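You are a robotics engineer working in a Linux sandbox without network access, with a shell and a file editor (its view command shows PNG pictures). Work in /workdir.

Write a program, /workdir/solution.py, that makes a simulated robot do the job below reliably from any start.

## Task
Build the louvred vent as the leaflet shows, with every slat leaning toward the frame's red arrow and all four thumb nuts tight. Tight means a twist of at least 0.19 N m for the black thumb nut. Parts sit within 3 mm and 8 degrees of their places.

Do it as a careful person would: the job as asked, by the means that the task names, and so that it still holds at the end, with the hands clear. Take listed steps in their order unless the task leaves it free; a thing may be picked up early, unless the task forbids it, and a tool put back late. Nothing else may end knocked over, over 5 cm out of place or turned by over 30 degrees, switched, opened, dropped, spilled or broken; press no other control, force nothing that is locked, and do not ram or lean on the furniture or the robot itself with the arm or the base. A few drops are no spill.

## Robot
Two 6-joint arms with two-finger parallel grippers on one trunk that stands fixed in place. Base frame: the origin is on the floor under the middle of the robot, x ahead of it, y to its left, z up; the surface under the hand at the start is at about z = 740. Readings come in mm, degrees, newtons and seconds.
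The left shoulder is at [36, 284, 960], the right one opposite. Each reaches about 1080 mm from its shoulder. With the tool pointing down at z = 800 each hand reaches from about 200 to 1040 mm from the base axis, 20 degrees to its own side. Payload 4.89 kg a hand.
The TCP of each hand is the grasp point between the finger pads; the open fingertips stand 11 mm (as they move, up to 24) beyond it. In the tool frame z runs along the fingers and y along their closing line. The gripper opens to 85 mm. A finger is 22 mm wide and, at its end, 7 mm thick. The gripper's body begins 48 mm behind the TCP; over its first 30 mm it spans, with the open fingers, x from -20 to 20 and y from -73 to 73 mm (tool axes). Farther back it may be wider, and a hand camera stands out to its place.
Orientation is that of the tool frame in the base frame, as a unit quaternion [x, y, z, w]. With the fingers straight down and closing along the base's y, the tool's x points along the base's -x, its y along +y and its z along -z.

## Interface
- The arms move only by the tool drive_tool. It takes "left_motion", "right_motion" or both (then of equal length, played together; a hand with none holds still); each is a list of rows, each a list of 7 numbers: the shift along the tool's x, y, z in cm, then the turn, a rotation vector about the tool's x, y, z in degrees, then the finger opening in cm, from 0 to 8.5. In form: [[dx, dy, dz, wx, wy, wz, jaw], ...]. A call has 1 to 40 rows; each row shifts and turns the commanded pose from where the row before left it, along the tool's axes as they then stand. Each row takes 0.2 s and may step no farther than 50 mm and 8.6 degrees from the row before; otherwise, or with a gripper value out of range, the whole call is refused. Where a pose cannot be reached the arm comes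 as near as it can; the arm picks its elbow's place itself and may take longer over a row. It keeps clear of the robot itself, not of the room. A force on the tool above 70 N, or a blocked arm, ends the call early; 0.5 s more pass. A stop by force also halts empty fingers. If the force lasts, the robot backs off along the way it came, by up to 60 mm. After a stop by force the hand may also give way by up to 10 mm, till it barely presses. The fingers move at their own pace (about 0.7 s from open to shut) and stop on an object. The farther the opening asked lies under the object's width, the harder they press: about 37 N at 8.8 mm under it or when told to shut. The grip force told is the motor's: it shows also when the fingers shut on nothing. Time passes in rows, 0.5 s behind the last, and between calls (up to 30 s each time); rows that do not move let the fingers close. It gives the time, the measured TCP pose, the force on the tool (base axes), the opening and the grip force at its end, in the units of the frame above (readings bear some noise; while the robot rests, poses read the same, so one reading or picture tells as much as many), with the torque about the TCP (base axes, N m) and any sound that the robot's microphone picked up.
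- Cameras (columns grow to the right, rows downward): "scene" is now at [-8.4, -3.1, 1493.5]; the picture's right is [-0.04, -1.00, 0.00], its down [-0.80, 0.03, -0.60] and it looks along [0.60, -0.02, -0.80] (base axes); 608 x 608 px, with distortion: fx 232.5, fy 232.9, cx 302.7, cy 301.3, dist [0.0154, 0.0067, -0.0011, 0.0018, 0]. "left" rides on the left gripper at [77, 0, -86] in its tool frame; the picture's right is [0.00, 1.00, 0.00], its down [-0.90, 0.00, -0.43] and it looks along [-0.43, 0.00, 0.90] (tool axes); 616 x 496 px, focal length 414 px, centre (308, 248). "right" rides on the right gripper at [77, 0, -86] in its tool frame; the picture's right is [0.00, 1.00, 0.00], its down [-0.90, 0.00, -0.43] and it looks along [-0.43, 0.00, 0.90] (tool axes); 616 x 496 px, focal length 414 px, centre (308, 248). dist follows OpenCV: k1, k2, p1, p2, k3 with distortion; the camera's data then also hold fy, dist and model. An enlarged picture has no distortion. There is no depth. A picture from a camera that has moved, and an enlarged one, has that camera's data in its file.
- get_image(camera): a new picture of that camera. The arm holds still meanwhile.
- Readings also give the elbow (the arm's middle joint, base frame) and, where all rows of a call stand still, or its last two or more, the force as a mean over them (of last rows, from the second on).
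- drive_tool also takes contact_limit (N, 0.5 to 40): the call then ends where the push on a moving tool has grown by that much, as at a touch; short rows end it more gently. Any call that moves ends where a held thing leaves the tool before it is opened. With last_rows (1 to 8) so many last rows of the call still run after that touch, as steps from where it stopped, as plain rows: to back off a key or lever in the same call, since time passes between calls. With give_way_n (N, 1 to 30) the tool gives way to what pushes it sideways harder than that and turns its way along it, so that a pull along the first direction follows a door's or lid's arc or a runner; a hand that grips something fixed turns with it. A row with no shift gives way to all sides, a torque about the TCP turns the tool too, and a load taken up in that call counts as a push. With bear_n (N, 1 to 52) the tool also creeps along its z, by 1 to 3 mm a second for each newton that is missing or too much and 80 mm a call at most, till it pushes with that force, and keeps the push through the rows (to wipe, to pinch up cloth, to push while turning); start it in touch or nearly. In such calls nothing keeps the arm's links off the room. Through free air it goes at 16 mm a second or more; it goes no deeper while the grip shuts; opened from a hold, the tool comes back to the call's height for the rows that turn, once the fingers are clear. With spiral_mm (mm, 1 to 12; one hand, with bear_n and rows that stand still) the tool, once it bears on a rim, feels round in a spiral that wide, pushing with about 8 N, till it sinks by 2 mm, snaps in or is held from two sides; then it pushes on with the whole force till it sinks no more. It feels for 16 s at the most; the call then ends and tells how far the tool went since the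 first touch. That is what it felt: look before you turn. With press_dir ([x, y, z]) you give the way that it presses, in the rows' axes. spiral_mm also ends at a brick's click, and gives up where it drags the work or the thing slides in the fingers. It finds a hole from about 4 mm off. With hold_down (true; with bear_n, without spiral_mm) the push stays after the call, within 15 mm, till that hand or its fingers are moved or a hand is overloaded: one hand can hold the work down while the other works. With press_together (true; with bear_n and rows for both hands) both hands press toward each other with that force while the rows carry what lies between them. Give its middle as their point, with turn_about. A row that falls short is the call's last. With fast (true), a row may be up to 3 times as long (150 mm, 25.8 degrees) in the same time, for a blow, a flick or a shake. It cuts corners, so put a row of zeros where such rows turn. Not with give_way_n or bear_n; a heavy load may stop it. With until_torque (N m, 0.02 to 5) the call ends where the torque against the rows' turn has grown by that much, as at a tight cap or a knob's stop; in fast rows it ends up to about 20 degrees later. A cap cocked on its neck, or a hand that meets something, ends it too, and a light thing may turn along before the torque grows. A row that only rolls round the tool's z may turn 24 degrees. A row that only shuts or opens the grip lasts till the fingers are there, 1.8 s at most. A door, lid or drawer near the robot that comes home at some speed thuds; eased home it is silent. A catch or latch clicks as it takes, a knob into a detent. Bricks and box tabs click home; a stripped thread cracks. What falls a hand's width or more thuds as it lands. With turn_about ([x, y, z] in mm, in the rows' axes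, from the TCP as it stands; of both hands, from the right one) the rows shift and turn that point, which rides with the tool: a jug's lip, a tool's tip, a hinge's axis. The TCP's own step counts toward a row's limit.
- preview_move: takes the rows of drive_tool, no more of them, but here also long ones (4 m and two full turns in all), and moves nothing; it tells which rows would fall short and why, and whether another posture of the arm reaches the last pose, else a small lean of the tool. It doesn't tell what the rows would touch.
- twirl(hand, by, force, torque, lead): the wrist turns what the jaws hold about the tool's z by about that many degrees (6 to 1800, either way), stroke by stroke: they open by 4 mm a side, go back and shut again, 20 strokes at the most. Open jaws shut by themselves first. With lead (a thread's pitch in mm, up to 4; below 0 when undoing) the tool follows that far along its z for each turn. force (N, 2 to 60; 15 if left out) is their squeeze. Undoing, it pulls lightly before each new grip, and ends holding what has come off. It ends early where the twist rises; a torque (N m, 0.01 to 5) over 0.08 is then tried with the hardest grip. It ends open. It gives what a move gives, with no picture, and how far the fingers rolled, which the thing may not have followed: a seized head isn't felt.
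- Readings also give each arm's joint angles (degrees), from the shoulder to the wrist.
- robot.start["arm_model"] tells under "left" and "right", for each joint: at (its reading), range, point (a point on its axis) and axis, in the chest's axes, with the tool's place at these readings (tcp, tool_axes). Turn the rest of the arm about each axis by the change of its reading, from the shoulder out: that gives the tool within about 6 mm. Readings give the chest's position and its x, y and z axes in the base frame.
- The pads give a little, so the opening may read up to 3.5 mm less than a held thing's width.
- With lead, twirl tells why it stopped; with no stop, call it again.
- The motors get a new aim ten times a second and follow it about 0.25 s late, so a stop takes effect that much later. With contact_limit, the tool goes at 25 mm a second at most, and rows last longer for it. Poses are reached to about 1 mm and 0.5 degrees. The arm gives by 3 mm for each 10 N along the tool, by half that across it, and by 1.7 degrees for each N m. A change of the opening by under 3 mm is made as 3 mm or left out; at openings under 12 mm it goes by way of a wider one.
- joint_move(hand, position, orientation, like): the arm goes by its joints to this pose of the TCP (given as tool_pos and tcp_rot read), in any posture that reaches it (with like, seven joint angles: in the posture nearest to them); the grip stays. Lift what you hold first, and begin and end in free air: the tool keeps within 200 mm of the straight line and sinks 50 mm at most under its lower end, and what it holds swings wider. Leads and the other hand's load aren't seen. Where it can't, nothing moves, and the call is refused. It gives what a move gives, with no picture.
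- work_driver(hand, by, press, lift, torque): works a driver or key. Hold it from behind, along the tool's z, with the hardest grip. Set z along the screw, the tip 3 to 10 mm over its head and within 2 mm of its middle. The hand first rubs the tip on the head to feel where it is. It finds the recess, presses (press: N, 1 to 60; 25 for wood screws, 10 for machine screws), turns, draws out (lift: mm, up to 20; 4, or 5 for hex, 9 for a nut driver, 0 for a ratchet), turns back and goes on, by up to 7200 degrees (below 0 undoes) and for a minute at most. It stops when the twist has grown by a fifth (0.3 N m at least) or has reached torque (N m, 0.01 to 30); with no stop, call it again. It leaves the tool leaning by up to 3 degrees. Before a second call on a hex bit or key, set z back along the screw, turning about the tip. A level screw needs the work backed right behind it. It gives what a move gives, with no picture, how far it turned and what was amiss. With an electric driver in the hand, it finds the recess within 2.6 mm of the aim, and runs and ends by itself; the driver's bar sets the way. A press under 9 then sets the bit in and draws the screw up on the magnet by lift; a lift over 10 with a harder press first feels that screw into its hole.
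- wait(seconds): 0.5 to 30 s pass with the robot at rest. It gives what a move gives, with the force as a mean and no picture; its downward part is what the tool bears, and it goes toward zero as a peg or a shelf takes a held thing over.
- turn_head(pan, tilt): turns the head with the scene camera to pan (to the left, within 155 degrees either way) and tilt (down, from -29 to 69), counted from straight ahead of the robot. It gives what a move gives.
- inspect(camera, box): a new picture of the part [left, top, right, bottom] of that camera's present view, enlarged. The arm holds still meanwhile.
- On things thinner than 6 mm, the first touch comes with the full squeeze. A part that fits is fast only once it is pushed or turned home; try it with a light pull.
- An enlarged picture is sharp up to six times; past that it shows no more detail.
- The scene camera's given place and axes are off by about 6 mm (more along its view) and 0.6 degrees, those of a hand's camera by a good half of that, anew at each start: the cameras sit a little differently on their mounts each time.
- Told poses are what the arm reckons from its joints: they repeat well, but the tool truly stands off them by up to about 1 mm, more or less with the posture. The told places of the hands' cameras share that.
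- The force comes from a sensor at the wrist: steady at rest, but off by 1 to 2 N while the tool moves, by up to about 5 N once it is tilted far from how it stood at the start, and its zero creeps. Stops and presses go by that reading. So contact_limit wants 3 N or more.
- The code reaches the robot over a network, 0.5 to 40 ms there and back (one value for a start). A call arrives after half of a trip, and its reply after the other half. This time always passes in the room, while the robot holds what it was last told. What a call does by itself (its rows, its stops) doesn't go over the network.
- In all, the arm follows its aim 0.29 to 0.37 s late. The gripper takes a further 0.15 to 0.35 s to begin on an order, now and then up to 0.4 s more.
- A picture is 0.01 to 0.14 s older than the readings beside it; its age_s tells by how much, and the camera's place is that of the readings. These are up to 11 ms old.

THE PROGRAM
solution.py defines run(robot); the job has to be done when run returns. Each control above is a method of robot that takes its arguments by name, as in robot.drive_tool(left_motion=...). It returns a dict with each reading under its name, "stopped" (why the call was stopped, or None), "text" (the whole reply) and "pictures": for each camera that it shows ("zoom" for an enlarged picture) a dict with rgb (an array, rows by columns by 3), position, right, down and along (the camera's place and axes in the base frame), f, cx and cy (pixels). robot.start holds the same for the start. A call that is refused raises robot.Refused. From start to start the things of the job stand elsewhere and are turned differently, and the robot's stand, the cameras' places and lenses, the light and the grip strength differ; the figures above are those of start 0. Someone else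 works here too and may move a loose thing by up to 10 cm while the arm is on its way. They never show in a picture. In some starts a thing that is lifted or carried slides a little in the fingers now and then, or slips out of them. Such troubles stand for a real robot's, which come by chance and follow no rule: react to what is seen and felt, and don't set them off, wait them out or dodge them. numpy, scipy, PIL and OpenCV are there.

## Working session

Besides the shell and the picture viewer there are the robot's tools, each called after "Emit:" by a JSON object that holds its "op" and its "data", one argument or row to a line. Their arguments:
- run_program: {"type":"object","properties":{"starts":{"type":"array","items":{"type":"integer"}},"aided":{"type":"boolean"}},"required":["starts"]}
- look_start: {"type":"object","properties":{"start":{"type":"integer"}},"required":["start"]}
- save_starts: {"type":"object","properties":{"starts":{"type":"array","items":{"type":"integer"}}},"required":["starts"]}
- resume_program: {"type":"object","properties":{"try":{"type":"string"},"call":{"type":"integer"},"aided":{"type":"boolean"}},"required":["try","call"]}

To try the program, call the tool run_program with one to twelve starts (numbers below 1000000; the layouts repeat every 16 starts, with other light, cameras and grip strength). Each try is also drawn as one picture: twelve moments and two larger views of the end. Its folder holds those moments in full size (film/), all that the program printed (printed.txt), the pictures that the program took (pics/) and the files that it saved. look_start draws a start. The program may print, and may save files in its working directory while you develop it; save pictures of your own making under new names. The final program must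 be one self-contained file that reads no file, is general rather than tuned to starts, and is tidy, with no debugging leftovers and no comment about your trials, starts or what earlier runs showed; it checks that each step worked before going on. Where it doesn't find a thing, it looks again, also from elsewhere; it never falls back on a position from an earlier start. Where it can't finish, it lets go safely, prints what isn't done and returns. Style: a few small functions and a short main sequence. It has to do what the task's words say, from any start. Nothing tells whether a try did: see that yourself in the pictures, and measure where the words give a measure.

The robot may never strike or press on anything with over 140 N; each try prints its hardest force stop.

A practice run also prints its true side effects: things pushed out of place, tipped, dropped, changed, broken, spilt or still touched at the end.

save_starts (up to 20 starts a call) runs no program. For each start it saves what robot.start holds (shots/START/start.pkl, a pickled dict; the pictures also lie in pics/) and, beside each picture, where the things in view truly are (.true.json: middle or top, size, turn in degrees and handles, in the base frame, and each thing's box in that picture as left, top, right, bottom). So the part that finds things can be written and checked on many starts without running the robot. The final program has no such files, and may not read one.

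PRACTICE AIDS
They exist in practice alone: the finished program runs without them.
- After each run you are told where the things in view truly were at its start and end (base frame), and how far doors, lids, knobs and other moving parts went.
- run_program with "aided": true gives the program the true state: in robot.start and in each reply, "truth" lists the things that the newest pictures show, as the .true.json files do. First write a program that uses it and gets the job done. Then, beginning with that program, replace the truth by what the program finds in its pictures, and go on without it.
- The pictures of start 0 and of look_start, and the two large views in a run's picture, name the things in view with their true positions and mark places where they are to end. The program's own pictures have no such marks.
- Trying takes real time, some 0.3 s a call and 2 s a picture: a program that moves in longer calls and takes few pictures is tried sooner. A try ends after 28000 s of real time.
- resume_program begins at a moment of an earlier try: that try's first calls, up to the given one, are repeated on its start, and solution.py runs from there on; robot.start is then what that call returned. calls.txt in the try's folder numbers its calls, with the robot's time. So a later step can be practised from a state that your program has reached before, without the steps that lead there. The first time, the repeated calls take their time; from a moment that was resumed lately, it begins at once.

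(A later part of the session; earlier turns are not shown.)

```bash
cd /workdir && cat src/00_geometry.py src/10_shapes.py src/20_vision.py
```

```text
"""Builds the louvred vent: combs, slats, sleeves, guard and thumb nuts, in the leaflet's order.

Lengths are in mm, angles in degrees, poses are 4 x 4 matrices in the base frame.
"""
from collections import Counter
from contextlib import suppress
from functools import cache, cached_property
from itertools import product
from typing import NamedTuple

import cv2
import numpy as np
from numpy.linalg import inv, norm
from scipy.fft import irfft2, next_fast_len, rfft2
from scipy.spatial import ConvexHull
from scipy.spatial.transform import Rotation

cv2.setNumThreads(1)

TABLE = 740
SIDES = (-1, 1)


# ---------------------------------------------------------------- geometry

def shift(x=0, y=0, z=0):
    pose = np.eye(4)
    pose[:3, 3] = x, y, z
    return pose


def turn(x=0, y=0, z=0):
    pose = np.eye(4)
    pose[:3, :3] = cv2.Rodrigues(np.radians([x, y, z]))[0]
    return pose


def turn_of(pose):
    return Rotation.from_matrix(pose[:3, :3]).as_rotvec(degrees=True)


def apply(pose, points):
    return np.asarray(points) @ pose[:3, :3].T + pose[:3, 3]


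def motion(step):
    return shift(*step[:3]) @ turn(*step[3:])


def level(pose):
    """Upright axes at a pose's origin, with y along the heading of the pose's y."""
    return shift(*pose[:3, 3]) @ turn(z=np.degrees(np.arctan2(-pose[0, 1], pose[1, 1])))


def on_table(pose):
    return shift(z=TABLE - pose[2, 3]) @ level(pose)


def apart(one, other):
    """How much two poses differ, a turn counting as the way that it moves a point 30 mm from the middle."""
    return norm((one - other) * (30, 30, 30, 1))


def wrapped(angle):
    return (angle + 180) % 360 - 180


def unit(vectors):
    return vectors / (norm(vectors, axis=-1, keepdims=True) + 1e-9)


class Solid:
    """A convex body: its corners, the planes that bound it and points along its edges."""

    def __init__(self, corners):
        self.corners = np.array(corners, float)
        hull = ConvexHull(self.corners)
        self.planes, self.triangles = np.unique(hull.equations.round(4), axis=0), self.corners[hull.simplices]

    def points(self):
        return np.vstack([np.linspace(a, b, int(norm(b - a) / 3) + 2)
                          for triangle in self.triangles for a, b in zip(triangle, np.roll(triangle, 1, 0))])


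def box(xs, ys, zs):
    return Solid(list(product(xs, ys, zs)))


def prism(outline, zs):
    return Solid([(x, y, z) for x, y in outline for z in zs])


def rod(radius, zs, x=0, y=0, facets=20):
    angles = np.arange(facets) * 2 * np.pi / facets
    return prism(zip(x + radius * np.cos(angles), y + radius * np.sin(angles)), zs)


def hull(*solids):
    return Solid(np.vstack([solid.corners for solid in solids]))


def pierced(solids, eye, points, reach):
    """Which rays from the eye meet a solid within reach times the way to their point."""
    planes = np.vstack([solid.planes for solid in solids]).astype('f4')
    firsts = np.cumsum([0] + [len(solid.planes) for solid in solids[:-1]])
    slope = planes[:, :3] @ (points - eye).T.astype('f4') + np.float32(1e-9)
    way = -(planes[:, :3] @ eye + planes[:, 3]).astype('f4')[:, None] / slope
    enter = np.maximum.reduceat(np.where(slope < 0, way, 0), firsts)
    leave = np.minimum.reduceat(np.where(slope > 0, way, reach), firsts)
    return (np.maximum(enter, 0) < np.minimum(leave, reach)).any(0)


def gap(solids, points):
    """The least distance from the solids to the points; below zero where they overlap."""
    return min((points @ solid.planes[:, :3].T + solid.planes[:, 3]).max(1).min(initial=99) for solid in solids)


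def first(entry):
    return entry[0]


def best(scored):
    return max(scored, key=first)[1]


# ---------------------------------------------------------------- shapes

# Mixes of red, green and blue in which a colour stands out. Metal may stand out either way.
TINTS = {'teal': (-1, .5, .5), 'dark': (-.5, -.4, -.1), 'black': (-1.1, -.3, .75), 'pale': (-1, 0, 1.3), 'red': (1, -1, 0),
         'grey': (-1.2, 0, 1.2), 'bright': (0, .3, .7), 'metal': (-1.3, 0, 1.8)}
STUDS = [(104 * i, 58 * j) for i, j in ((-1, -1), (1, 1), (1, -1), (-1, 1))]
SLOTS = (np.arange(8) - 3.5) * 21


class Shape:
    """A rigid kind of thing. Its body and each mark on it is a tint with convex solids.

    rests lists how it usually lies, as a turn about its y and a height; tumbles lists the turns that it may have
    on top of other things. It looks alike every period degrees.
    """

    def __init__(self, name, body, *marks, rests=((0, 0),), tumbles=(0,), period=180):
        self.name, self.solids, self.period = name, body[1], period
        self.layers = [layer for layer in (body, *marks) if layer[0]]
        self.holes, self.pins = ([solid for tint, solids in marks if tint == kind for solid in solids]
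                                 for kind in ('dark', 'metal'))
        self.rests = [shift(z=TABLE + height) @ turn(y=tilt) for tilt, height in rests]
        self.corners = np.vstack([solid.corners for solid in self.solids])
        self.radius = norm(self.corners, axis=1).max()
        self.odd_rests = [shift(z=lift) @ self.resting(turn(y=tilt)) for lift in (4, 24, 44) for tilt in tumbles]

    def resting(self, attitude):
        return shift(*-attitude[:2, 3], TABLE - self.bottom(attitude)) @ attitude

    def bottom(self, pose):
        return apply(pose, self.corners)[:, 2].min()

    @cached_property
    def points(self):
        points = np.vstack([solid.points() for solid in self.solids + self.pins])
        return points[np.unique((points / 1.5).round(), axis=0, return_index=True)[1]]


def frame_shape():
    """The tray's sides are in the shade, so they are cut away under its white top faces."""
    profile, tray = [(0, 7), (2, 7), (6, 2), (8, 2)], []
    for s in SIDES:
        tray += [box((-124, 124), (45 * s, 76 * s), (1.9, 2)), box((90 * s, 124 * s), (-76, 76), (1.9, 2)),
                 Solid([(i * (130 - inset), s * (82 - inset), z) for i in SIDES for inset, z in profile]),
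                 Solid([(s * (130 - inset), i * (82 - inset), z) for i in SIDES for inset, z in profile])]
    arrow = prism([(124, 0), (98, 22), (98, -22)], (2, 2.3))
    studs = [hull(rod(3, (2, 58), x, y, 10), rod(1.9, (58, 63), x, y, 10)) for x, y in STUDS]
    return Shape('frame', ('bright', tray), ('red', [arrow]), ('metal', studs), period=360)


def comb_shape():
    body = [box((-11, 11), (-116, 116), (-10, -8))]
    for wall in (-11, -9), (9, 11):
        body.append(box(wall, (-116, 116), (-10, -4)))
        for a, b in zip([-116, *(SLOTS + 1.2)], [*(SLOTS - 1.2), 116]):
            top = [(a + 1.7 * (a > -116), 10), (b - 1.7 * (b < 116), 10)]
            body.append(Solid([(x, y, z) for y, z in [*product((a, b), (-5, 8)), *top] for x in wall]))
    return Shape('comb', ('black', body), rests=[(0, 10), (90, 11), (180, 10)], tumbles=range(0, 181, 45))


def slat_shape():
    blade = Solid([(6.15 * s + .65 * t, y, 7.4 * s - .55 * t) for s, t, y in product(SIDES, SIDES, (-43.8, 43.8))])
    foot, tab = box((-7, -5.3), (-71.6, 71.6), (-19.8, -7.4)), box((5.3, 7), (-43.8, 43.8), (7.4, 19.8))
    return Shape('slat', ('teal', [foot, blade, tab]), period=360,
                 rests=[(66.4, 3.4), (3, 29), (-113.6, 3.4), (30, 15)], tumbles=range(-180, 180, 30))


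def guard_shape():
    plate = prism([(x * i, y * j) for x, y in ((64, 118), (69.7, 115.7), (72, 110))
                   for i, j in product(SIDES, SIDES)], (0, 2))
    holes = [rod(4, (2, 2.1), y, x) for x, y in STUDS]
    return Shape('guard', ('grey', [plate, box((-9, 9), (-45, 45), (2, 22))]), ('metal', holes))


def rack_shape():
    rails, tops = ([box((50 * s, 66 * s), (-125, 125), (low, 21)) for s in SIDES] for low in (0, 20.9))
    screws = [rod(3.5, (6, 6.1), 30 * i, 119 * j) for i, j in product(SIDES, SIDES)]
    return Shape('rack', (None, [box((-68, 68), (-125, 125), (0, 6)), *rails]), ('bright', tops),
                 ('pale', [box((-50, 50), (-125, 125), (6, 6.1))]), ('dark', screws))


def plate_shape():
    screws = [rod(3.5, (6, 6.1), 42 * i, 102 * j) for i, j in product(SIDES, SIDES)]
    pins = [rod(2.5, (6, 18), 28, y, 10) for y in (-82.5, -27.5, 27.5, 82.5)]
    return Shape('pin plate', ('bright', [box((-50, 50), (-110, 110), (5.9, 6))]), ('dark', screws), ('metal', pins),
                 period=360)


def finger_tip(width):
    """How far the fingertips stand beyond the TCP at an opening."""
    return np.sqrt(57.5 ** 2 - (width / 2 - 5.7) ** 2) - 33.2


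@cache
def pads_shape(width):
    rounded = [(6 + 5 * np.cos(a), 5 * np.sin(a) - 4.5) for a in np.radians(range(0, 91, 30))]
    return Shape('pads', ('dark', [
        Solid([(i * x, s * (width / 2 + y), finger_tip(width) + z)
               for x, z in [(11, -37), *rounded] for i in SIDES for y in (0, 6.7)]) for s in SIDES]))


@cache
def hand_shape(width):
    tip, inner, body = finger_tip(width), width / 2, []
    for s in SIDES:
        body.append(Solid([(x, s * (inner + y), tip - z) for x in (-7.5, 7.5)
                           for y, z in ((6, 6), (11.5, 6), (14, 14), (14, 38), (6, 38))]))
        body.append(Solid([(i * x, s * y, z) for i in SIDES for x, y, z in
                           ((14, inner + 2, tip - 40), (14, inner + 14, tip - 38), (14, inner + 34, tip - 48),
                            (20, 73, -60), (20, 60, -80), (20, inner / 2, -80))]))
    return Shape('hand', ('dark', body))


WRIST = [box((-20, 20), (-45, 45), (-80, -48)), box((-56, 42), (-45, 45), (-170, -78)),
         box((40, 96), (-28, 28), (-130, -70)), rod(65, (-310, -170), facets=8)]
TRAY = box((-130, 130), (-82, 82), (0, 7))
FRAME, COMB, SLAT, GUARD = frame_shape(), comb_shape(), slat_shape(), guard_shape()
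SLEEVE = Shape('sleeve', ('metal', [rod(7, (-23, 23))]), ('metal', [rod(7, (23 * s, 23.1 * s)) for s in SIDES]),
               *2 * [('dark', [rod(3.5, (23 * s, 23.1 * s)) for s in SIDES])],      # its surest mark counts twice
               rests=[(0, 23), (90, 7)], tumbles=(0, 30, 60, 90), period=0)
NUT = Shape('nut', ('black', [hull(rod(12.7, (-2, 7)), rod(11.7, (7, 8))), rod(7, (-8, -2))]),
            ('dark', [rod(3.25, (8 * s, 8.1 * s)) for s in SIDES]),
            rests=[(0, 8), (44, 10.6), (180, 8), (90, 13)], tumbles=(0, 44, 180, 90, 135), period=0)
RACK, PLATE = rack_shape(), plate_shape()
LEAFLET = Shape('leaflet', ('pale', [box((0, 4), (-210, 210), (z, z + 20)) for z in range(0, 320, 20)]),
                rests=[(30, 4)], period=360)


# ---------------------------------------------------------------- measuring in pictures

class View:
    """A pinhole picture with the camera's pose and the shapes that always block its sight."""

    def __init__(self, rgb, camera, focal, centre, blockers=()):
        self.rgb, self.camera, self.focal, self.centre = rgb.astype('f4'), camera, focal, np.array(centre)
        self.blockers, self.tinted = list(blockers), {}

    def pixels(self, points):
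        """Where points given in the camera's axes show."""
        return points[..., :2] / np.maximum(points[..., 2:], 1) * self.focal + self.centre

    def point(self, pixel, height):
        """The point at a height that shows at a pixel."""
        ray = self.camera[:3, :3] @ [*(pixel - self.centre) / self.focal, 1]
        return self.camera[:3, 3] + ray * (height - self.camera[2, 3]) / ray[2]

    def shows(self, pixels, margin=3):
        return ((pixels > margin) & (pixels < np.array(self.rgb.shape[1::-1]) - margin)).all(-1)

    def sample(self, tint, pixels):
        if tint not in self.tinted:
            self.tinted[tint] = cv2.GaussianBlur(self.rgb @ np.float32(TINTS[tint]), (0, 0), .7)
        return cv2.remap(self.tinted[tint], pixels.astype('f4'), None, cv2.INTER_LINEAR,
                         borderMode=cv2.BORDER_REPLICATE)


def rim(view, solid, seen):
    """Points along a solid's silhouette, closer on its short sides, with their outward directions in the picture."""
    flat = view.pixels(apply(seen, solid.corners))
    order = cv2.convexHull(flat.astype('f4'), returnPoints=False)[:, 0]
    order = np.append(order, order[0])
    sides = np.diff(flat[order], axis=0)
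    run = np.append(0, np.cumsum(np.minimum(norm(sides, axis=1), 900) ** .5))
    at = np.interp(np.arange(.5, run[-1]), run, np.arange(len(run)))
    side, part = at.astype(int), (at % 1)[:, None]
    points = solid.corners[order[side]] * (1 - part) + solid.corners[order[side + 1]] * part
    return points, unit(sides[side, ::-1] * [1, -1])


def may_overlap(view, *pair):
    rays = [pose[:3, 3] - view.camera[:3, 3] for _, pose in pair]
    return norm(unit(rays[0]) - unit(rays[1])) < sum(shape.radius / norm(ray) for (shape, _), ray in zip(pair, rays))


def outline(view, shape, pose, others=()):
    """The visible outline of a shape: for each layer its tint, points and outward directions."""
    seen, layers = inv(view.camera) @ pose, []
    eye = inv(seen)[:3, 3]
    others = [*view.blockers, *(other for other in others if may_overlap(view, (shape, pose), other))]
    for tint, solids in shape.layers:
        points, outward = map(np.vstack, zip(*(rim(view, solid, seen) for solid in solids)))
        ahead = apply(seen, points)
        beside = points + (outward * ahead[:, 2:] * 1.5 / view.focal) @ seen[:2, :3]
        keep = view.shows(view.pixels(ahead)) & (ahead[:, 2] > 20)
        if solids is shape.solids:
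            keep[keep] = ~pierced(solids, eye, beside[keep], 9)
        else:
            keep[keep] = ~pierced(shape.solids, eye, points[keep], .998)
        for other, place in others:
            there = inv(place) @ pose
            keep[keep] = ~pierced(other.solids, apply(there, eye), apply(there, beside[keep]), .99)
        if keep.any():
            layers.append((tint, points[keep], outward[keep]))
    return layers


def edges(view, tint, pixels, outward, reach):
    """How far outward of each pixel the tint falls off, and how sure that edge is (0 to 1)."""
    steps = np.arange(-reach - 2, reach + 2.1)
    spots = pixels[:, None] + steps[:, None] * outward[:, None]
    profiles = np.array([view.sample(mix, spots) for mix in (tint, 'bright')])
    fall, dimming = profiles[..., :-2] - profiles[..., 2:]
    fall = np.hypot(fall, .7 * dimming) if tint == 'metal' else fall
    before, middle, after = fall[:, :-2], fall[:, 1:-1], fall[:, 2:]
    peaks = np.where((middle >= before) & (middle > after), middle, 0).clip(0)
    top = np.arange(len(pixels)), (peaks * np.exp(-.5 * (steps[2:-2] / reach) ** 2)).argmax(1)
    fine = (before - after)[top] / np.minimum(2 * (before - 2 * middle + after)[top], -1e-3)
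    return steps[2:-2][top[1]] + fine.clip(-1, 1), peaks[top] ** 2 / (peaks[top] ** 2 + 10 ** 2)


def solve(marks, poses, spread, values, reach):
    """Moves the values till the outlines lie on the pictures' edges; also gives the share that does.

    marks holds a view and an outline for each pose, in camera axes, that poses(values) gives.
    spread says how far each value may be from zero.
    """
    def project(values):
        return [view.pixels(apply(seen, points))
                for (view, layers), seen in zip(marks, poses(values)) for _, points, _ in layers]

    strands = [(view, tint, outward) for view, layers in marks for tint, _, outward in layers]
    if not strands:
        return values, 0
    normals, pixels = np.vstack([outward for *_, outward in strands]), project(values)
    found = [edges(view, tint, at, outward, reach) for (view, tint, outward), at in zip(strands, pixels)]
    (offset, sure), pixels = map(np.hstack, zip(*found)), np.vstack(pixels)
    slopes = np.array([((np.vstack(project(values + step)) - pixels) * normals).sum(1) / .01
                       for step in .01 * np.eye(len(values))]).T
    stiffness, change = 1 / np.square(spread), np.zeros(len(values))
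    for scale in np.geomspace(reach, max(.7, reach / 4), 5):
        weight = sure / (1 + ((offset - slopes @ change) / scale) ** 2) ** 2 / 4
        change = np.linalg.solve(slopes.T * weight @ slopes + np.diag(stiffness),
                                 slopes.T * weight @ offset - stiffness * values)
    return values + change, np.mean(sure * np.exp(-.5 * (offset - slopes @ change) ** 2 / 1.2 ** 2))


def fit(views, shape, pose, spread, others=(), pivot=None, riders=(), reaches=(8, 4, 2, 2)):
    """The pose near the given one at which a shape best matches the views, and how well (0 to 1).

    spread says how far it may shift along and turn about the axes of the pivot.
    riders are shapes that move with it, each with its pose on it.
    """
    pivot = level(pose) if pivot is None else pivot
    step, rest = np.zeros(6), inv(pivot) @ pose
    pairs = list(product(views, [(shape, np.eye(4)), *riders]))
    cameras = np.array([inv(view.camera) @ pivot for view, _ in pairs])
    seats = np.array([rest @ seat for _, (_, seat) in pairs])
    for reach in reaches:
        marks = [(view, outline(view, kind, pivot @ motion(step) @ rest @ seat,
                                [other for other in others if kind is shape or other[0] is not kind]))
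                 for view, (kind, seat) in pairs]
        step, match = solve(marks, lambda x: cameras @ motion(x) @ seats, spread, step, reach)
    return pivot @ motion(step) @ rest, match


def silhouette(view, solids, pose, corner=(0, 0), size=None, scale=1):
    """The part of a window of the picture that the solids cover."""
    seen, mask = inv(view.camera) @ pose, np.zeros(size or view.rgb.shape[:2], 'u1')
    for solid in solids:
        flat = (view.pixels(apply(seen, solid.corners)) - corner) / scale
        cv2.fillConvexPoly(mask, cv2.convexHull(np.int32(flat * 16)), 1, shift=4)
    return mask


def edge_sources(view, tint, corner, size, scale, within):
    """A window whose sum over an area is the length of that area's border at which the tint falls off."""
    grid = np.arange(size * 2) * scale / 2 - scale / 4
    grid = np.float32(np.dstack(np.meshgrid(grid, grid)) + corner)
    down, right = np.gradient(cv2.resize(cv2.GaussianBlur(view.sample(tint, grid), (0, 0), 1.5), (size, size)))
    gain = 1 / np.sqrt(down ** 2 + right ** 2 + 8 ** 2)
    if within is not None:
        gain *= cv2.remap(within, grid[::2, ::2], None, cv2.INTER_NEAREST)
    return -np.gradient(down * gain, axis=0) - np.gradient(right * gain, axis=1)


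def slide(view, shape, poses, margin, within=None):
    """Slides each pose sideways by up to margin mm to where it suits the picture; gives (score, pose) pairs."""
    middle = apply(inv(view.camera), poses[0][:3, 3])
    zoom = view.focal / middle[2]
    scale = max(1, zoom * shape.radius / 36)
    half, slack = int(1.2 * shape.radius * zoom / scale) + 2, int(margin * zoom / scale) + 1
    centre, size, found = view.pixels(middle), next_fast_len(2 * (half + slack), True), []
    sources = {tint: rfft2(edge_sources(view, tint, centre - (half + slack) * scale, size, scale, within))
               for tint, _ in shape.layers}
    for pose in poses:
        eye, total = apply(inv(pose), view.camera[:3, 3]), 0
        for tint, solids in shape.layers:
            if solids is not shape.solids:
                hidden = pierced(shape.solids, eye, np.array([solid.corners.mean(0) for solid in solids]), .999)
                solids = [solid for solid, gone in zip(solids, hidden) if not gone]
            mask = silhouette(view, solids, pose, centre - half * scale, (size, size), scale).astype('f4')
            along = irfft2(sources[tint] * rfft2(mask).conj(), mask.shape)[:2 * slack + 1, :2 * slack + 1]
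            total += (abs(along) if tint == 'metal' else along) - .3 * np.hypot(*np.gradient(mask)).sum()
        _, score, _, peak = cv2.minMaxLoc(total)
        pixel = view.pixels(apply(inv(view.camera), pose[:3, 3])) + (np.array(peak) - slack) * scale
        found.append((score, shift(*view.point(pixel, pose[2, 3]) - pose[:3, 3]) @ pose))
    return found
```

```bash
cd /workdir && cat src/30_arm.py src/40_bench.py
```

```text
# ---------------------------------------------------------------- arms

DOWN = turn(y=180)
MOUNT = shift(76.8, 0, -86.2) @ turn(y=-25.5) @ turn(z=90)


class Setback(Exception):
    """A step didn't work; the table has to be looked at again."""


def lean_and_yaw(tool):
    """A tool's attitude as a lean out of the vertical after a turn about it."""
    axis = np.array([tool[1, 2], -tool[0, 2], 0])
    lean = unit(axis) * np.degrees(np.arctan2(norm(axis), -tool[2, 2]))
    upright = turn(*-lean) @ tool @ DOWN
    return lean, np.degrees(np.arctan2(upright[1, 0], upright[0, 0]))


class Arm:
    def __init__(self, robot, side):
        self.robot, self.side, self.sign = robot, side, 1 if side == 'left' else -1
        self.base = np.array([60, 420 * self.sign, 960])
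        self.home = shift(480, 580 * self.sign, 1060) @ DOWN
        self.mount, self.jaw = MOUNT, 85
        self.load = self.hold = self.lost = None
        self.read(robot.start)

    def read(self, reply):
        self.pose = shift(*reply[f'{self.side}_tool_pos'])
        self.pose[:3, :3] = Rotation.from_quat(reply[f'{self.side}_tcp_rot']).as_matrix()
        self.width, self.force, self.torque = (
            np.array(reply[f'{self.side}_{name}']) for name in ('grip_width', 'force', 'wrist_torque'))
        return reply

    @property
    def downward(self):
        return (-self.pose[2, :3]).tolist()

    def posture(self, tool):
        """For a tool pose: the way from the shoulder to the forearm's end, the wrist's roll and the arm's heading."""
        wrist = tool[:3, 3] - 242 * tool[:3, 2] - self.base
        heading = np.arctan2(wrist[1], wrist[0]) + self.sign * np.arcsin(min(1, 134 / norm(wrist[:2])))
        across = np.array([-np.sin(heading), np.cos(heading), 0])
        link = unit(np.cross(tool[:3, 2], across))
        roll = np.arctan2(-tool[:3, 1] @ link, -tool[:3, 0] @ link)
        return wrist + 134 * self.sign * across - 100 * link, np.degrees(roll), np.degrees(heading)

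    def reaches(self, tool, spare=0):
        stretch, roll, _ = self.posture(tool)
        return 200 < norm(stretch) < 810 - spare and abs(roll) < 170 - 2 * spare and tool[2, 2] < -.5

    def path(self, start, goal, step=45):
        """Poses on the straight way to a goal, rolling the way that the wrist can."""
        (lean, yaw), (goal_lean, goal_yaw) = lean_and_yaw(start), lean_and_yaw(goal)
        swing = sum(self.posture(goal)[1:]) - sum(self.posture(start)[1:])
        swing += wrapped(goal_yaw - yaw - swing)
        way, tilt = goal[:3, 3] - start[:3, 3], goal_lean - lean
        count = int(max(norm(way) / step, (abs(swing) + norm(tilt)) / 8.4)) + 1
        return [shift(*start[:3, 3] + t * way) @ turn(*lean + t * tilt) @ turn(z=yaw + t * swing) @ DOWN
                for t in np.arange(1, count + 1) / count]

    def drive(self, steps, **limits):
        """Plays steps of the tool; tells why they were stopped, if they were."""
        rows = [[*map(float, [*step[:3, 3] / 10, *turn_of(step), self.jaw / 10])] for step in steps]
        for first in range(0, len(rows), 40):
            reply = self.read(self.robot.drive_tool(**{f'{self.side}_motion': rows[first:first + 40]}, **limits))
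            if self.load and self.width < 1:
                self.load, self.lost = None, self.load
                raise Setback(f'the {self.lost.shape.name} has slipped out')
            if reply['stopped']:
                log('stopped', self.pose[:3, 3], self.force, self.width, reply['stopped'][:60])  # dev
                return reply['stopped']
        return None

    def move(self, *goals, step=45, **limits):
        poses = [self.pose]
        for goal in goals:
            poses += self.path(poses[-1], goal, step)
        return self.drive([inv(a) @ b for a, b in zip(poses, poses[1:])], **limits)

    def settle(self, goal):
        """Takes out what is left of an error, in the whole millimetres and half degrees that the arm follows."""
        for _ in range(2):
            way, angle = goal[:3, 3] - self.pose[:3, 3], turn_of(goal @ inv(self.pose))
            error = np.array([way.round() * (abs(way) > (.65, .65, 1.5)), (angle * 2).round() / 2 * (abs(angle) > (.6, .6, .33))])
            if not error.any() or abs(error).max() > 4:
                break
            self.drive([motion((error @ self.pose[:3, :3]).ravel())])

    def grip(self, jaw, rows=1, **limits):
        self.jaw = jaw
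        self.drive([np.eye(4)] * rows, **limits)

    def view(self):
        picture = self.robot.get_image(camera=self.side)['pictures'][self.side]
        tool = camera_pose(picture) @ inv(MOUNT)
        tool[:3, 3] = self.pose[:3, 3]
        fingers = [(shape(round(float(self.width), 1)), tool) for shape in (pads_shape, hand_shape)]
        return view_of(picture, tool @ self.mount, fingers)


def calibrate(arm, views, frame):
    """Finds how the hand's camera sits, from its own fingertips and from views of the frame."""
    def poses(values):
        camera = inv(MOUNT @ motion(values[:6]))
        return [seen for tool in tools for seen in (camera @ inv(tool) @ frame @ motion(values[6:]), camera)]

    tools, values = [view.blockers[0][1] for view in views], np.zeros(12)
    for reach in 24, 24, 16, 8, 4, 2, 2:
        marks = []
        for view, tool in zip(views, tools):
            view.camera, pads = tool @ MOUNT @ motion(values[:6]), view.blockers[0][0]
            points, outward = map(np.vstack, zip(*(rim(view, pad, inv(view.camera) @ tool) for pad in pads.solids)))
            back, inner = points[:, 2].max() - points[:, 2], abs(points[:, 1]) < abs(points[:, 1]).min() + .1
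            bare = (back < 6) | inner & (back < 30)
            marks += [(view, outline(view, FRAME, frame @ motion(values[6:]))),
                      (view, [('dark', points[bare], outward[bare])])]
        values, match = solve(marks, poses, (4, 4, 6, .5, .5, .5, 20, 20, .1, .02, .02, 5), values, reach)
    arm.mount = MOUNT @ motion(values[:6])
    log('calibrated', arm.side, values, match)  # dev
    return frame @ motion(values[6:]), match


# ---------------------------------------------------------------- what is where

CLEAR = TABLE + 90


class Bench:
    """The robot's arms and what it knows of the table."""

    def __init__(self, robot):
        self.robot, self.arms = robot, [Arm(robot, 'left'), Arm(robot, 'right')]
        self.things, self.tried, self.missed = [], [], []
        self.scene_error = self.overview = None

    @property
    def frame(self):
        for thing in self.things:
            if thing.shape is FRAME:
                return thing
        raise Setback('the frame is not in sight')

    def loose(self, shape):
        return [thing for thing in self.things if thing.shape is shape and thing.seat is None]

    def built(self, *shapes):
        return [thing for thing in self.things if thing.shape in shapes and thing.seat is not None]

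    def besides(self, *things):
        return [thing for thing in self.things if thing not in (*things, *(arm.load for arm in self.arms))]

    def obstacles(self, *ignored):
        return np.vstack([np.zeros((0, 3))] + [apply(pose, shape.points) for shape, pose in self.besides(*ignored)])

    def was_missed(self, shape, pose):
        """Whether a part that seemed to be there has already proved not to be."""
        return any(kind is shape and norm((place - pose)[:3, 3]) < 5 for kind, place in self.missed)

    def nearer_arm(self, point):
        return min(self.arms, key=lambda arm: norm(arm.base - point) + norm(arm.pose[:3, 3] - point) / 4)

    def move_frame(self, pose):
        self.frame.pose = pose
        for thing in self.built(*COUNTS):
            thing.pose = pose @ thing.seat


def clearance(arm, tool, jaw, points):
    """How near the hand or the wrist comes to any of the points; below zero also if it is too near the table."""
    body = [*hand_shape(jaw).solids, *WRIST]
    joints = np.linspace(arm.base + arm.posture(tool)[0], apply(tool, (0, 0, -242)), 3)
    if min(joints[:, 2].min() - 75, *(apply(tool, solid.corners)[:, 2].min() for solid in body)) < TABLE + 2:
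        return -9
    high = points[points[:, 2] > joints[:, 2].min() - 110]
    points = apply(inv(tool), points)
    points = points[(abs(points[:, 0]) < 115) & (abs(points[:, 1]) < 95) & (points[:, 2] < 45)]
    return min(gap(pads_shape(jaw).solids + body, points), norm(high - joints[:, None], axis=2).min(initial=999) - 80)


def lowest(arm, tool):
    """The height of the lowest bit of the fingers or of what they hold."""
    tips = pads_shape(round(arm.jaw)).bottom(tool)
    return min(tips, arm.load.shape.bottom(tool @ arm.hold)) if arm.load else tips


def travel(bench, arm, goal):
    """Takes a hand to a pose: over the things on the table, round the leaflet and with the other arm away."""
    for other in bench.arms:
        if other is not arm and goal is not arm.home:
            park(bench, other)
    start, end = (shift(z=max(0, CLEAR - lowest(arm, tool))) @ tool for tool in (arm.pose, goal))
    tall = bench.obstacles(*(thing for thing in bench.things if thing.shape is not LEAFLET))
    for back in 0, 50, 100, 150, 200:
        route = [shift(-back if tool[0, 3] > 650 else 0) @ tool for tool in (start, end)]
        poses = arm.path(*route, 25)[:-1]
        if all(clearance(arm, tool, 85, tall) > 5 for tool in poses) and not (arm.load and any(
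                gap(arm.load.shape.solids, apply(inv(tool @ arm.hold), tall)) < 10 for tool in poses)):
            break
    if stop := arm.move(start, *(route if back else []), end, goal, step=24 if arm.load else 45):
        raise Setback(f'the {arm.side} hand was stopped on its way: {stop}')
    if norm((goal - arm.pose)[:3, 3]) > 12:
        raise Setback(f'the {arm.side} hand does not reach {goal[:3, 3].round()}')


def park(bench, arm):
    if norm(arm.pose[:3, 3] - arm.home[:3, 3]) > 20:
        travel(bench, arm, arm.home)


def vantage(bench, arm, point, distance, yaw, pitch):
    """A free tool pose, near the given yaw, from which the hand's camera looks down at a point."""
    x, y = unit((point - arm.base)[:2])
    points = bench.obstacles()
    for slant, swing in sorted(product(range(0, 49, 12), range(-150, 181, 30)), key=lambda way: 5 * way[0] + abs(way[1])):
        tool = (shift(*point) @ turn(slant * y, -slant * x) @ turn(z=yaw + swing) @ DOWN @ turn(y=-pitch)
                @ shift(z=-distance) @ turn(y=-4) @ turn(z=90) @ inv(MOUNT))
        if arm.reaches(tool) and clearance(arm, tool, 85, points) > 20:
            return tool
    raise Setback(f'the {arm.side} hand has no view of {point.round()}')


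def look_at(bench, arm, point, distance, yaw=None, pitches=(8, 30)):
    """Brings the open hand over a point and takes a picture from each of several angles."""
    arm.jaw, views = 85, []
    for pitch in pitches:
        yaw = lean_and_yaw(arm.pose)[1] if yaw is None or views else yaw
        travel(bench, arm, vantage(bench, arm, np.array(point), distance, yaw, pitch))
        views.append(arm.view())
    return views


def close_views(bench, arm, thing, yaw=None, pitches=(8, 30)):
    return look_at(bench, arm, thing.pose[:3, 3], max(210, 2.2 * thing.shape.radius), yaw, pitches)


def overlook(bench):
    """Takes the arms out of the way and a sharp picture of the whole table."""
    for arm in bench.arms:
        park(bench, arm)
    scene, tiles = bench.robot.get_image(camera='scene')['pictures']['scene'], []
    spots = [(900, y, 290) for y in (420, -50, -520)] + [(540, y, 215) for y in (480, 130, -220, -570)]
    for x, y, half in spots:
        right, down, along = apply(inv(camera_pose(scene)), [x, y, TABLE])
        window = [int(np.clip(scene['c' + axis] + scene['f'] * (at + side * half) / along, 0, len(scene['rgb'])))
                  for side in SIDES for axis, at in (('x', right), ('y', down))]
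        picture = bench.robot.inspect(camera='scene', box=window)['pictures']['zoom']
        tiles.append(view_of(picture, camera_pose(picture)))
    return top_view(tiles)


def track_frame(bench, view):
    """Finds the frame again, by the silhouette of all that is built, if it has been moved far."""
    before, (pose, match) = bench.frame.pose, frame_fit(bench, [view])
    log('overview frame', match)  # dev
    if match < .55:
        solids = [TRAY] + [Solid(apply(part.seat, part.shape.corners)) for part in bench.built(COMB, GUARD)]
        guessed = [before @ turn(z=yaw) for yaw in range(-45, 46, 3)]
        bench.move_frame(best(slide(view, Shape('vent', ('grey', solids)), guessed, 130)))
        pose, match = max((pose, match), frame_fit(bench, [view]), key=lambda found: found[1])
    bench.move_frame(pose if match > .5 and norm((pose - before)[:3, 3]) > 4 else before)


def survey(bench):
    """Checks that the known things are still where they were, and finds the others."""
    view = bench.overview = overlook(bench)
    view.camera = bench.scene_error @ view.camera
    track_frame(bench, view)
    for arm in bench.arms:
        if arm.load:
            arm.load.pose = arm.pose @ arm.hold
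    for thing in bench.besides(bench.frame, *bench.built(*COUNTS), *bench.loose(RACK), *bench.loose(PLATE)):
        if thing in bench.missed or not refit(bench, [view], thing, .4 if thing.inspected else .55):
            bench.things.remove(thing)
    search(view, bench.things)
    bench.things = [thing for thing in bench.things if thing.inspected or not bench.was_missed(*thing)]
    log('survey', ' '.join(f'{shape.name}:{len(bench.loose(shape))}' for shape in COUNTS))  # dev
    for thing in bench.things: thing.seat is None and log('found', thing)  # dev
    show('survey', view, bench.things)  # dev


def refit(bench, views, thing, least, slack=.05):
    """Corrects a loose thing's pose a little, if it shows well enough; tells whether it does."""
    pose, match = fit(views, *thing, (2, 2, slack, .05, slack, 1), bench.besides(thing))
    if match > least:
        thing.pose = pose
    return match > least


def refit_around(bench, views, point, radius, *ignored):
    for thing in bench.besides(bench.frame, *bench.built(*COUNTS), *bench.loose(LEAFLET), *ignored):
        if norm(thing.pose[:3, 3] - point) < thing.shape.radius + radius:
            refit(bench, views, thing, .6, 4 if thing.shape in (SLAT, SLEEVE, NUT) else .05)


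def look_for(bench, shape, spots):
    """Looks round spots with a hand's camera for a part that isn't known yet; tells whether one was found."""
    found = []
    for x, y in spots:
        spot = np.array([x, y, TABLE + 20])
        views = look_at(bench, bench.nearer_arm(spot), spot, 290)
        refit_around(bench, views, spot, 100)
        pose, match = locate(views, shape, (spot, spot + (0, 0, 1)), 90, bench.besides())
        log('look for', Thing(shape, pose), match)  # dev
        show('lookfor', views, [(shape, pose)])  # dev
        if match > .55 and not bench.was_missed(shape, pose):
            found.append((match, Thing(shape, pose, inspected=True)))
            if match > .62:
                break
    bench.things += [best(found)] if found else []
    return bool(found)


def scan(bench, shape):
    """Looks over the table with the hands' cameras for a part that the head can't see."""
    hiding = [apply(thing.pose, spot)[:2] for kind, spots in (
        (FRAME, [(-65, 0, 0), (65, 0, 0)]), (PLATE, [(0, -55, 0), (0, 55, 0)]), (GUARD, [(0, -60, 0), (0, 60, 0)]),
        (RACK, [(0, -65, 0), (0, 65, 0)])) for thing in bench.loose(kind) for spot in spots]
    if not look_for(bench, shape, [*hiding, *product((850, 690, 530), range(-560, 561, 160))]):
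        bench.missed.clear()
        raise Setback(f'no loose {shape.name} is in sight')


def prepare(bench):
    """Finds the frame and tunes all three cameras on it."""
    bench.things = []
    bench.robot.turn_head(pan=0, tilt=48)
    search(overlook(bench), bench.things, [LEAFLET, FRAME])
    first_seen = bench.frame.pose
    bench.frame.pose = on_table(first_seen)
    for arm in bench.arms:
        views = [close_views(bench, arm, bench.frame, yaw * arm.sign, [8])[0] for yaw in (-100, -10, 80)]
        bench.frame.pose, match = calibrate(arm, views, best(slide(views[1], FRAME, [bench.frame.pose], 60)))
        show('calibration', views, [bench.frame])  # dev
        if match < .65:
            raise Setback(f'the frame does not show clearly to the {arm.side} hand')
    seen, match = fit([overlook(bench)], FRAME, first_seen, (5, 5, 3, .2, .2, 2))
    if match < .6 or norm((seen - first_seen)[:3, 3]) > 4:
        raise Setback('the frame was moved')
    bench.scene_error = bench.frame.pose @ inv(seen)


def inspect_part(bench, arm, part, yaw):
    """Looks at a loose part from close by and settles how it lies; gives the pictures."""
    views, shape = close_views(bench, arm, part, yaw), part.shape
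    ray = bench.overview.camera[:3, 3], part.pose[:3, 3]
    known = part.pose, best(slide(views[0], shape, [part.pose], 10))
    pose, match = locate(views, shape, ray, 12, bench.besides(part), known)
    log('inspect', Thing(shape, pose), match)  # dev
    show('inspect', views, [(shape, pose)])  # dev
    part.inspected = match > (.42 if shape.period else .55)
    if not part.inspected:
        bench.missed.append(part)
        raise Setback(f'the {shape.name} is not where it was')
    part.pose = pose
    refit_around(bench, views, pose[:3, 3], shape.radius + 20, part)
    return views


def frame_fit(bench, views):
    """The frame's pose in the views, and its match. It is taken to have moved only where that shows clearly."""
    riders = [(thing.shape, thing.seat) for thing in bench.built(GUARD, NUT) or bench.built(COMB)]
    others = [thing for thing in bench.things if thing is not bench.frame]
    still, moved = (fit(views, *bench.frame, (far, far, .02, .02, .02, yaw), others, riders=riders, reaches=reaches)
                    for far, yaw, reaches in ((.7, .07, (4, 2)), (4, 1.5, (16, 8, 4, 2))))
    return moved if moved[1] > still[1] + .05 else still


def check_frame(bench, views):
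    """Follows small moves of the frame."""
    pose, match = frame_fit(bench, views)
    log('frame', offset(level(pose), bench.frame.pose, pose), match, Thing(FRAME, pose))  # dev
    if match < .25:
        raise Setback('the frame is not where it was')
    if match > .35:
        bench.move_frame(pose)
```

```bash
cd /workdir && cat src/50_plan.py
```

```text
# ---------------------------------------------------------------- choosing grips

class Handling(NamedTuple):
    point: tuple        # where the part is pinched
    depth: float        # how far the fingertips reach past that point
    width: float        # how wide the part is there
    play: float         # how much wider the fingers open to let it go
    entry: float        # how far above its seat it meets the studs or the slots
    press: float        # the push that seats it, in N
    lay: tuple          # turns about its y at which it can be let go on the table, the better ones first


HANDLING = {COMB: Handling((0, 0, 0), 4, 22, 6, 61, 9, (0, 48, -48, 132, -132)),
            SLAT: Handling((6.15, 0, 14), 5, 2, 10, 14, 9, (20, 50, 80, 135)),
            SLEEVE: Handling((0, 0, 15), 10, 14, 7, 59, 6, (90, -90, 0)),
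            GUARD: Handling((0, 0, 12), 6, 18, 10, 13, 9, (0,)),
            NUT: Handling((0, 0, 3), 7, 26, 8, 5, 4, (0, 44, -44, 90, -90))}
PITCHES = (0, 15, -15, 30, -30, 45, -45, 54, -54)


class Grip(NamedTuple):
    tool: np.ndarray    # the tool's pose when the fingers shut
    hold: np.ndarray    # the part's pose in the tool after that
    width: float
    jaw: float
    cost: float
    by_ear: bool = False


def pinch(point, across, width, depth, pitch=0):
    """The tool pose that shuts on a point along a line, coming from as far above as it can, or pitched from there."""
    side = unit(np.cross(across, (0, 0, -1)))
    tool = shift(*point)
    tool[:3, :3] = np.transpose([side, across, np.cross(side, across)])
    return tool @ turn(y=pitch) @ shift(z=depth - finger_tip(width))


def raised(tool, jaw, floor):
    """A tool pose, lifted as far as it takes to keep the fingertips above a height."""
    return shift(z=max(0, floor - pads_shape(jaw).bottom(tool))) @ tool


def ear_grips(pose):
    """A slat that lies flat stands up, on its foot or on its head, between fingers that shut on one of its ears."""
    for y, side, pitch, jaw in product((-60, 60, -64, 64, -68, 68), SIDES, (0, 12, 24, 36), (20, 16)):
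        ear = level(pose @ shift(-6.15, y, -15))
        tool = pinch(ear[:3, 3], side * ear[:3, 0], 2, 6, -pitch * side * np.sign(y))
        tool = raised(tool, jaw, max(TABLE + .5, ear[2, 3] - 4))
        foot = apply(tool, (0, 0, finger_tip(2)))
        stood = shift(*foot - ear[:3, 3]) @ ear @ turn(y=180 * (pose[2, 2] < 0)) @ shift(6.15, -apply(inv(ear), foot)[1] - y, 14)
        hold = inv(tool) @ stood
        yield Grip(tool, hold, 2, jaw, 2 + (abs(y) - 60) / 4 + (20 - jaw) / 2 + pitch / 3 + 4 * (hold[0, 3] < 0), True)


def chords(shape, pose):
    """Where a part can be pinched: a like pose of it, a point on that, the axis to shut along and the width."""
    use = HANDLING[shape]
    if shape.period:
        for y in range(-70, 71, 14) if shape is COMB else range(-30, 31, 15):
            yield pose, np.add(use.point, (0, y, 0)), 0, use.width
            if shape is COMB:
                yield pose, (0, y, 0), 2, 20
        return
    pose = pose @ turn(z=np.degrees(np.arctan2(pose[2, 1], pose[2, 0])) * (abs(pose[2, 2]) < .98))
    for spin, flip in product(range(0, 180, 15), (0, 180) if shape is SLEEVE else (0,)):
        yield pose @ turn(z=spin) @ turn(y=flip), use.point, 1, use.width
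    if shape is SLEEVE:
        yield pose, (0, 0, 0), 2, 46


def grips(part):
    """The ways to take a part as it lies."""
    shape, pose = part
    if shape is SLAT and pose[2, 2] < .85:
        yield from ear_grips(pose)
    if shape is SLAT and pose[2, 2] > .99:                      # in a slot it comes free when it is plumb
        pose = pose @ shift(-6, 0, -14) @ turn(y=np.degrees(pose[2, 0])) @ shift(6, 0, 14)
    floor = max(TABLE, shape.bottom(pose)) + .7
    for (like, point, axis, width), side, pitch, room in product(chords(shape, pose), SIDES, PITCHES, (11, 7)):
        if abs(like[2, axis]) < .7:
            jaw = max(12, width + room)
            tool = pinch(apply(like, point), side * like[:3, axis], width, HANDLING[shape].depth, pitch)
            lifted = raised(tool, jaw, floor)
            hold, lift = inv(lifted) @ like, (lifted - tool)[2, 3]
            aside = abs(hold[0, 3] + 42 * (shape is COMB))      # a comb's end should be under the camera
            if pads_shape(width).bottom(lifted) < apply(like, point)[2] - 3:
                yield Grip(lifted, hold, width, jaw,
                           aside / 20 + abs(pitch) / 15 + pitch ** 2 / 400 + (11 - room) / 4 + 10 * abs(like[2, axis]) + lift / 4)


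def tool_for(shape, pose, hold):
    """Where the tool is when the part that it holds is at a pose, or as low as combs or table let the fingers go."""
    in_comb = shape is SLAT and pose[2, 3] > TABLE + 25
    return raised(pose @ inv(hold), HANDLING[shape].width + HANDLING[shape].play, TABLE + (22 if in_comb else 1))


def likenesses(shape, pose):
    """The poses that come to the same as the given one."""
    return [pose @ turn(z=spin) for spin in range(0, 360, shape.period or 15)]


def trouble(arm, tool, jaw, points):
    """How awkward a tool pose is: infinite where it is out of reach or in the way of something."""
    if not all(arm.reaches(shift(z=lift) @ tool, 4) for lift in (0, 85)):
        return np.inf
    room = clearance(arm, tool, jaw, points)
    return np.inf if room < -2.5 else max(0, 3 - room) ** 2 + max(0, 10 - room) / 10


def best_goal(arm, shape, hold, goals, points):
    """The cost of the cheapest goal that an arm can bring a held part to, and that goal, or None."""
    chosen, use = (np.inf, None), HANDLING[shape]
    for cost, goal in sorted(goals, key=first):
        lean = 1 + goal[2, :3] @ hold[2, :3]
        cost += 40 * lean
        if cost + .5 < chosen[0] and lean < .5:
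            cost += trouble(arm, tool_for(shape, goal, hold), use.width + use.play, points) / 10
            chosen = min(chosen, (cost, goal), key=first)
    return chosen


def plan(bench, parts, goals, arms):
    """The cheapest way to bring one of the parts to one of the goals: part, arm and grip, or None."""
    options, chosen = [], (np.inf, None)
    for part in parts:
        others = bench.obstacles(part)
        for grip in grips(part):
            failed = sum(1 + 3 * (tool[:3, 0] @ grip.tool[:3, 0] > .9) for tool in bench.tried
                         if norm((tool - grip.tool)[:3, 3]) < 12)
            options += [(grip.cost + failed + max(0, norm(grip.tool[:3, 3] - arm.base) - 750) / 80, part, arm, grip, others)
                        for arm in arms]
    for cost, part, arm, grip, others in sorted(options, key=first):
        if cost + .7 > chosen[0]:
            break
        cost += trouble(arm, grip.tool, grip.jaw, others)
        if cost + .3 < chosen[0] and clearance(arm, grip.tool, grip.jaw, apply(part.pose, part.shape.points)) > 0:
            cost += best_goal(arm, part.shape, grip.hold, [goal for goal in goals if cost + goal[0] < chosen[0]], others)[0]
            chosen = min(chosen, (cost, (part, arm, grip)), key=first)
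    log('plan', chosen[0], chosen[1] and (chosen[1][0], chosen[1][1].side, chosen[1][2].hold[:3, 3], chosen[1][2].tool[:3, 2], chosen[1][2][2:]))  # dev
    return chosen[1]


def free_spots(bench, shape, attitudes=None):
    """Poses on bare table at which a part can be let go, the cheaper the better both hands get at them."""
    view = bench.overview
    rests = [shape.resting(attitude) for attitude in attitudes or [turn(y=tilt) for tilt in HANDLING[shape].lay]]

    def footprint(pose, points):
        return np.int32(view.pixels(apply(inv(view.camera), apply(pose, points) * (1, 1, 0) + (0, 0, TABLE))))

    bare, spots = grown(colour_masks(view)['brown'], 2), []
    for kind, pose in bench.besides():
        cv2.fillConvexPoly(bare, cv2.convexHull(footprint(pose, kind.corners)), 0)
    room = cv2.distanceTransform(bare, cv2.DIST_L2, 3)
    for x, y, yaw in product(range(450, 900, 40), range(-440, 441, 40), range(0, 360, 45)):
        spot = shift(x, y) @ turn(z=yaw)
        if (space := room[tuple(footprint(spot @ rests[0], shape.points[::11]).T[::-1])].min()) > 15:
            spots.append((40 + np.hypot(x - 550, 2 * y) / 100 + max(0, 55 - space) / 5, spot))
    return [(cost + 2 * rank, spot @ rest)
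            for cost, spot in sorted(spots, key=first)[:100] for rank, rest in enumerate(rests)]
```

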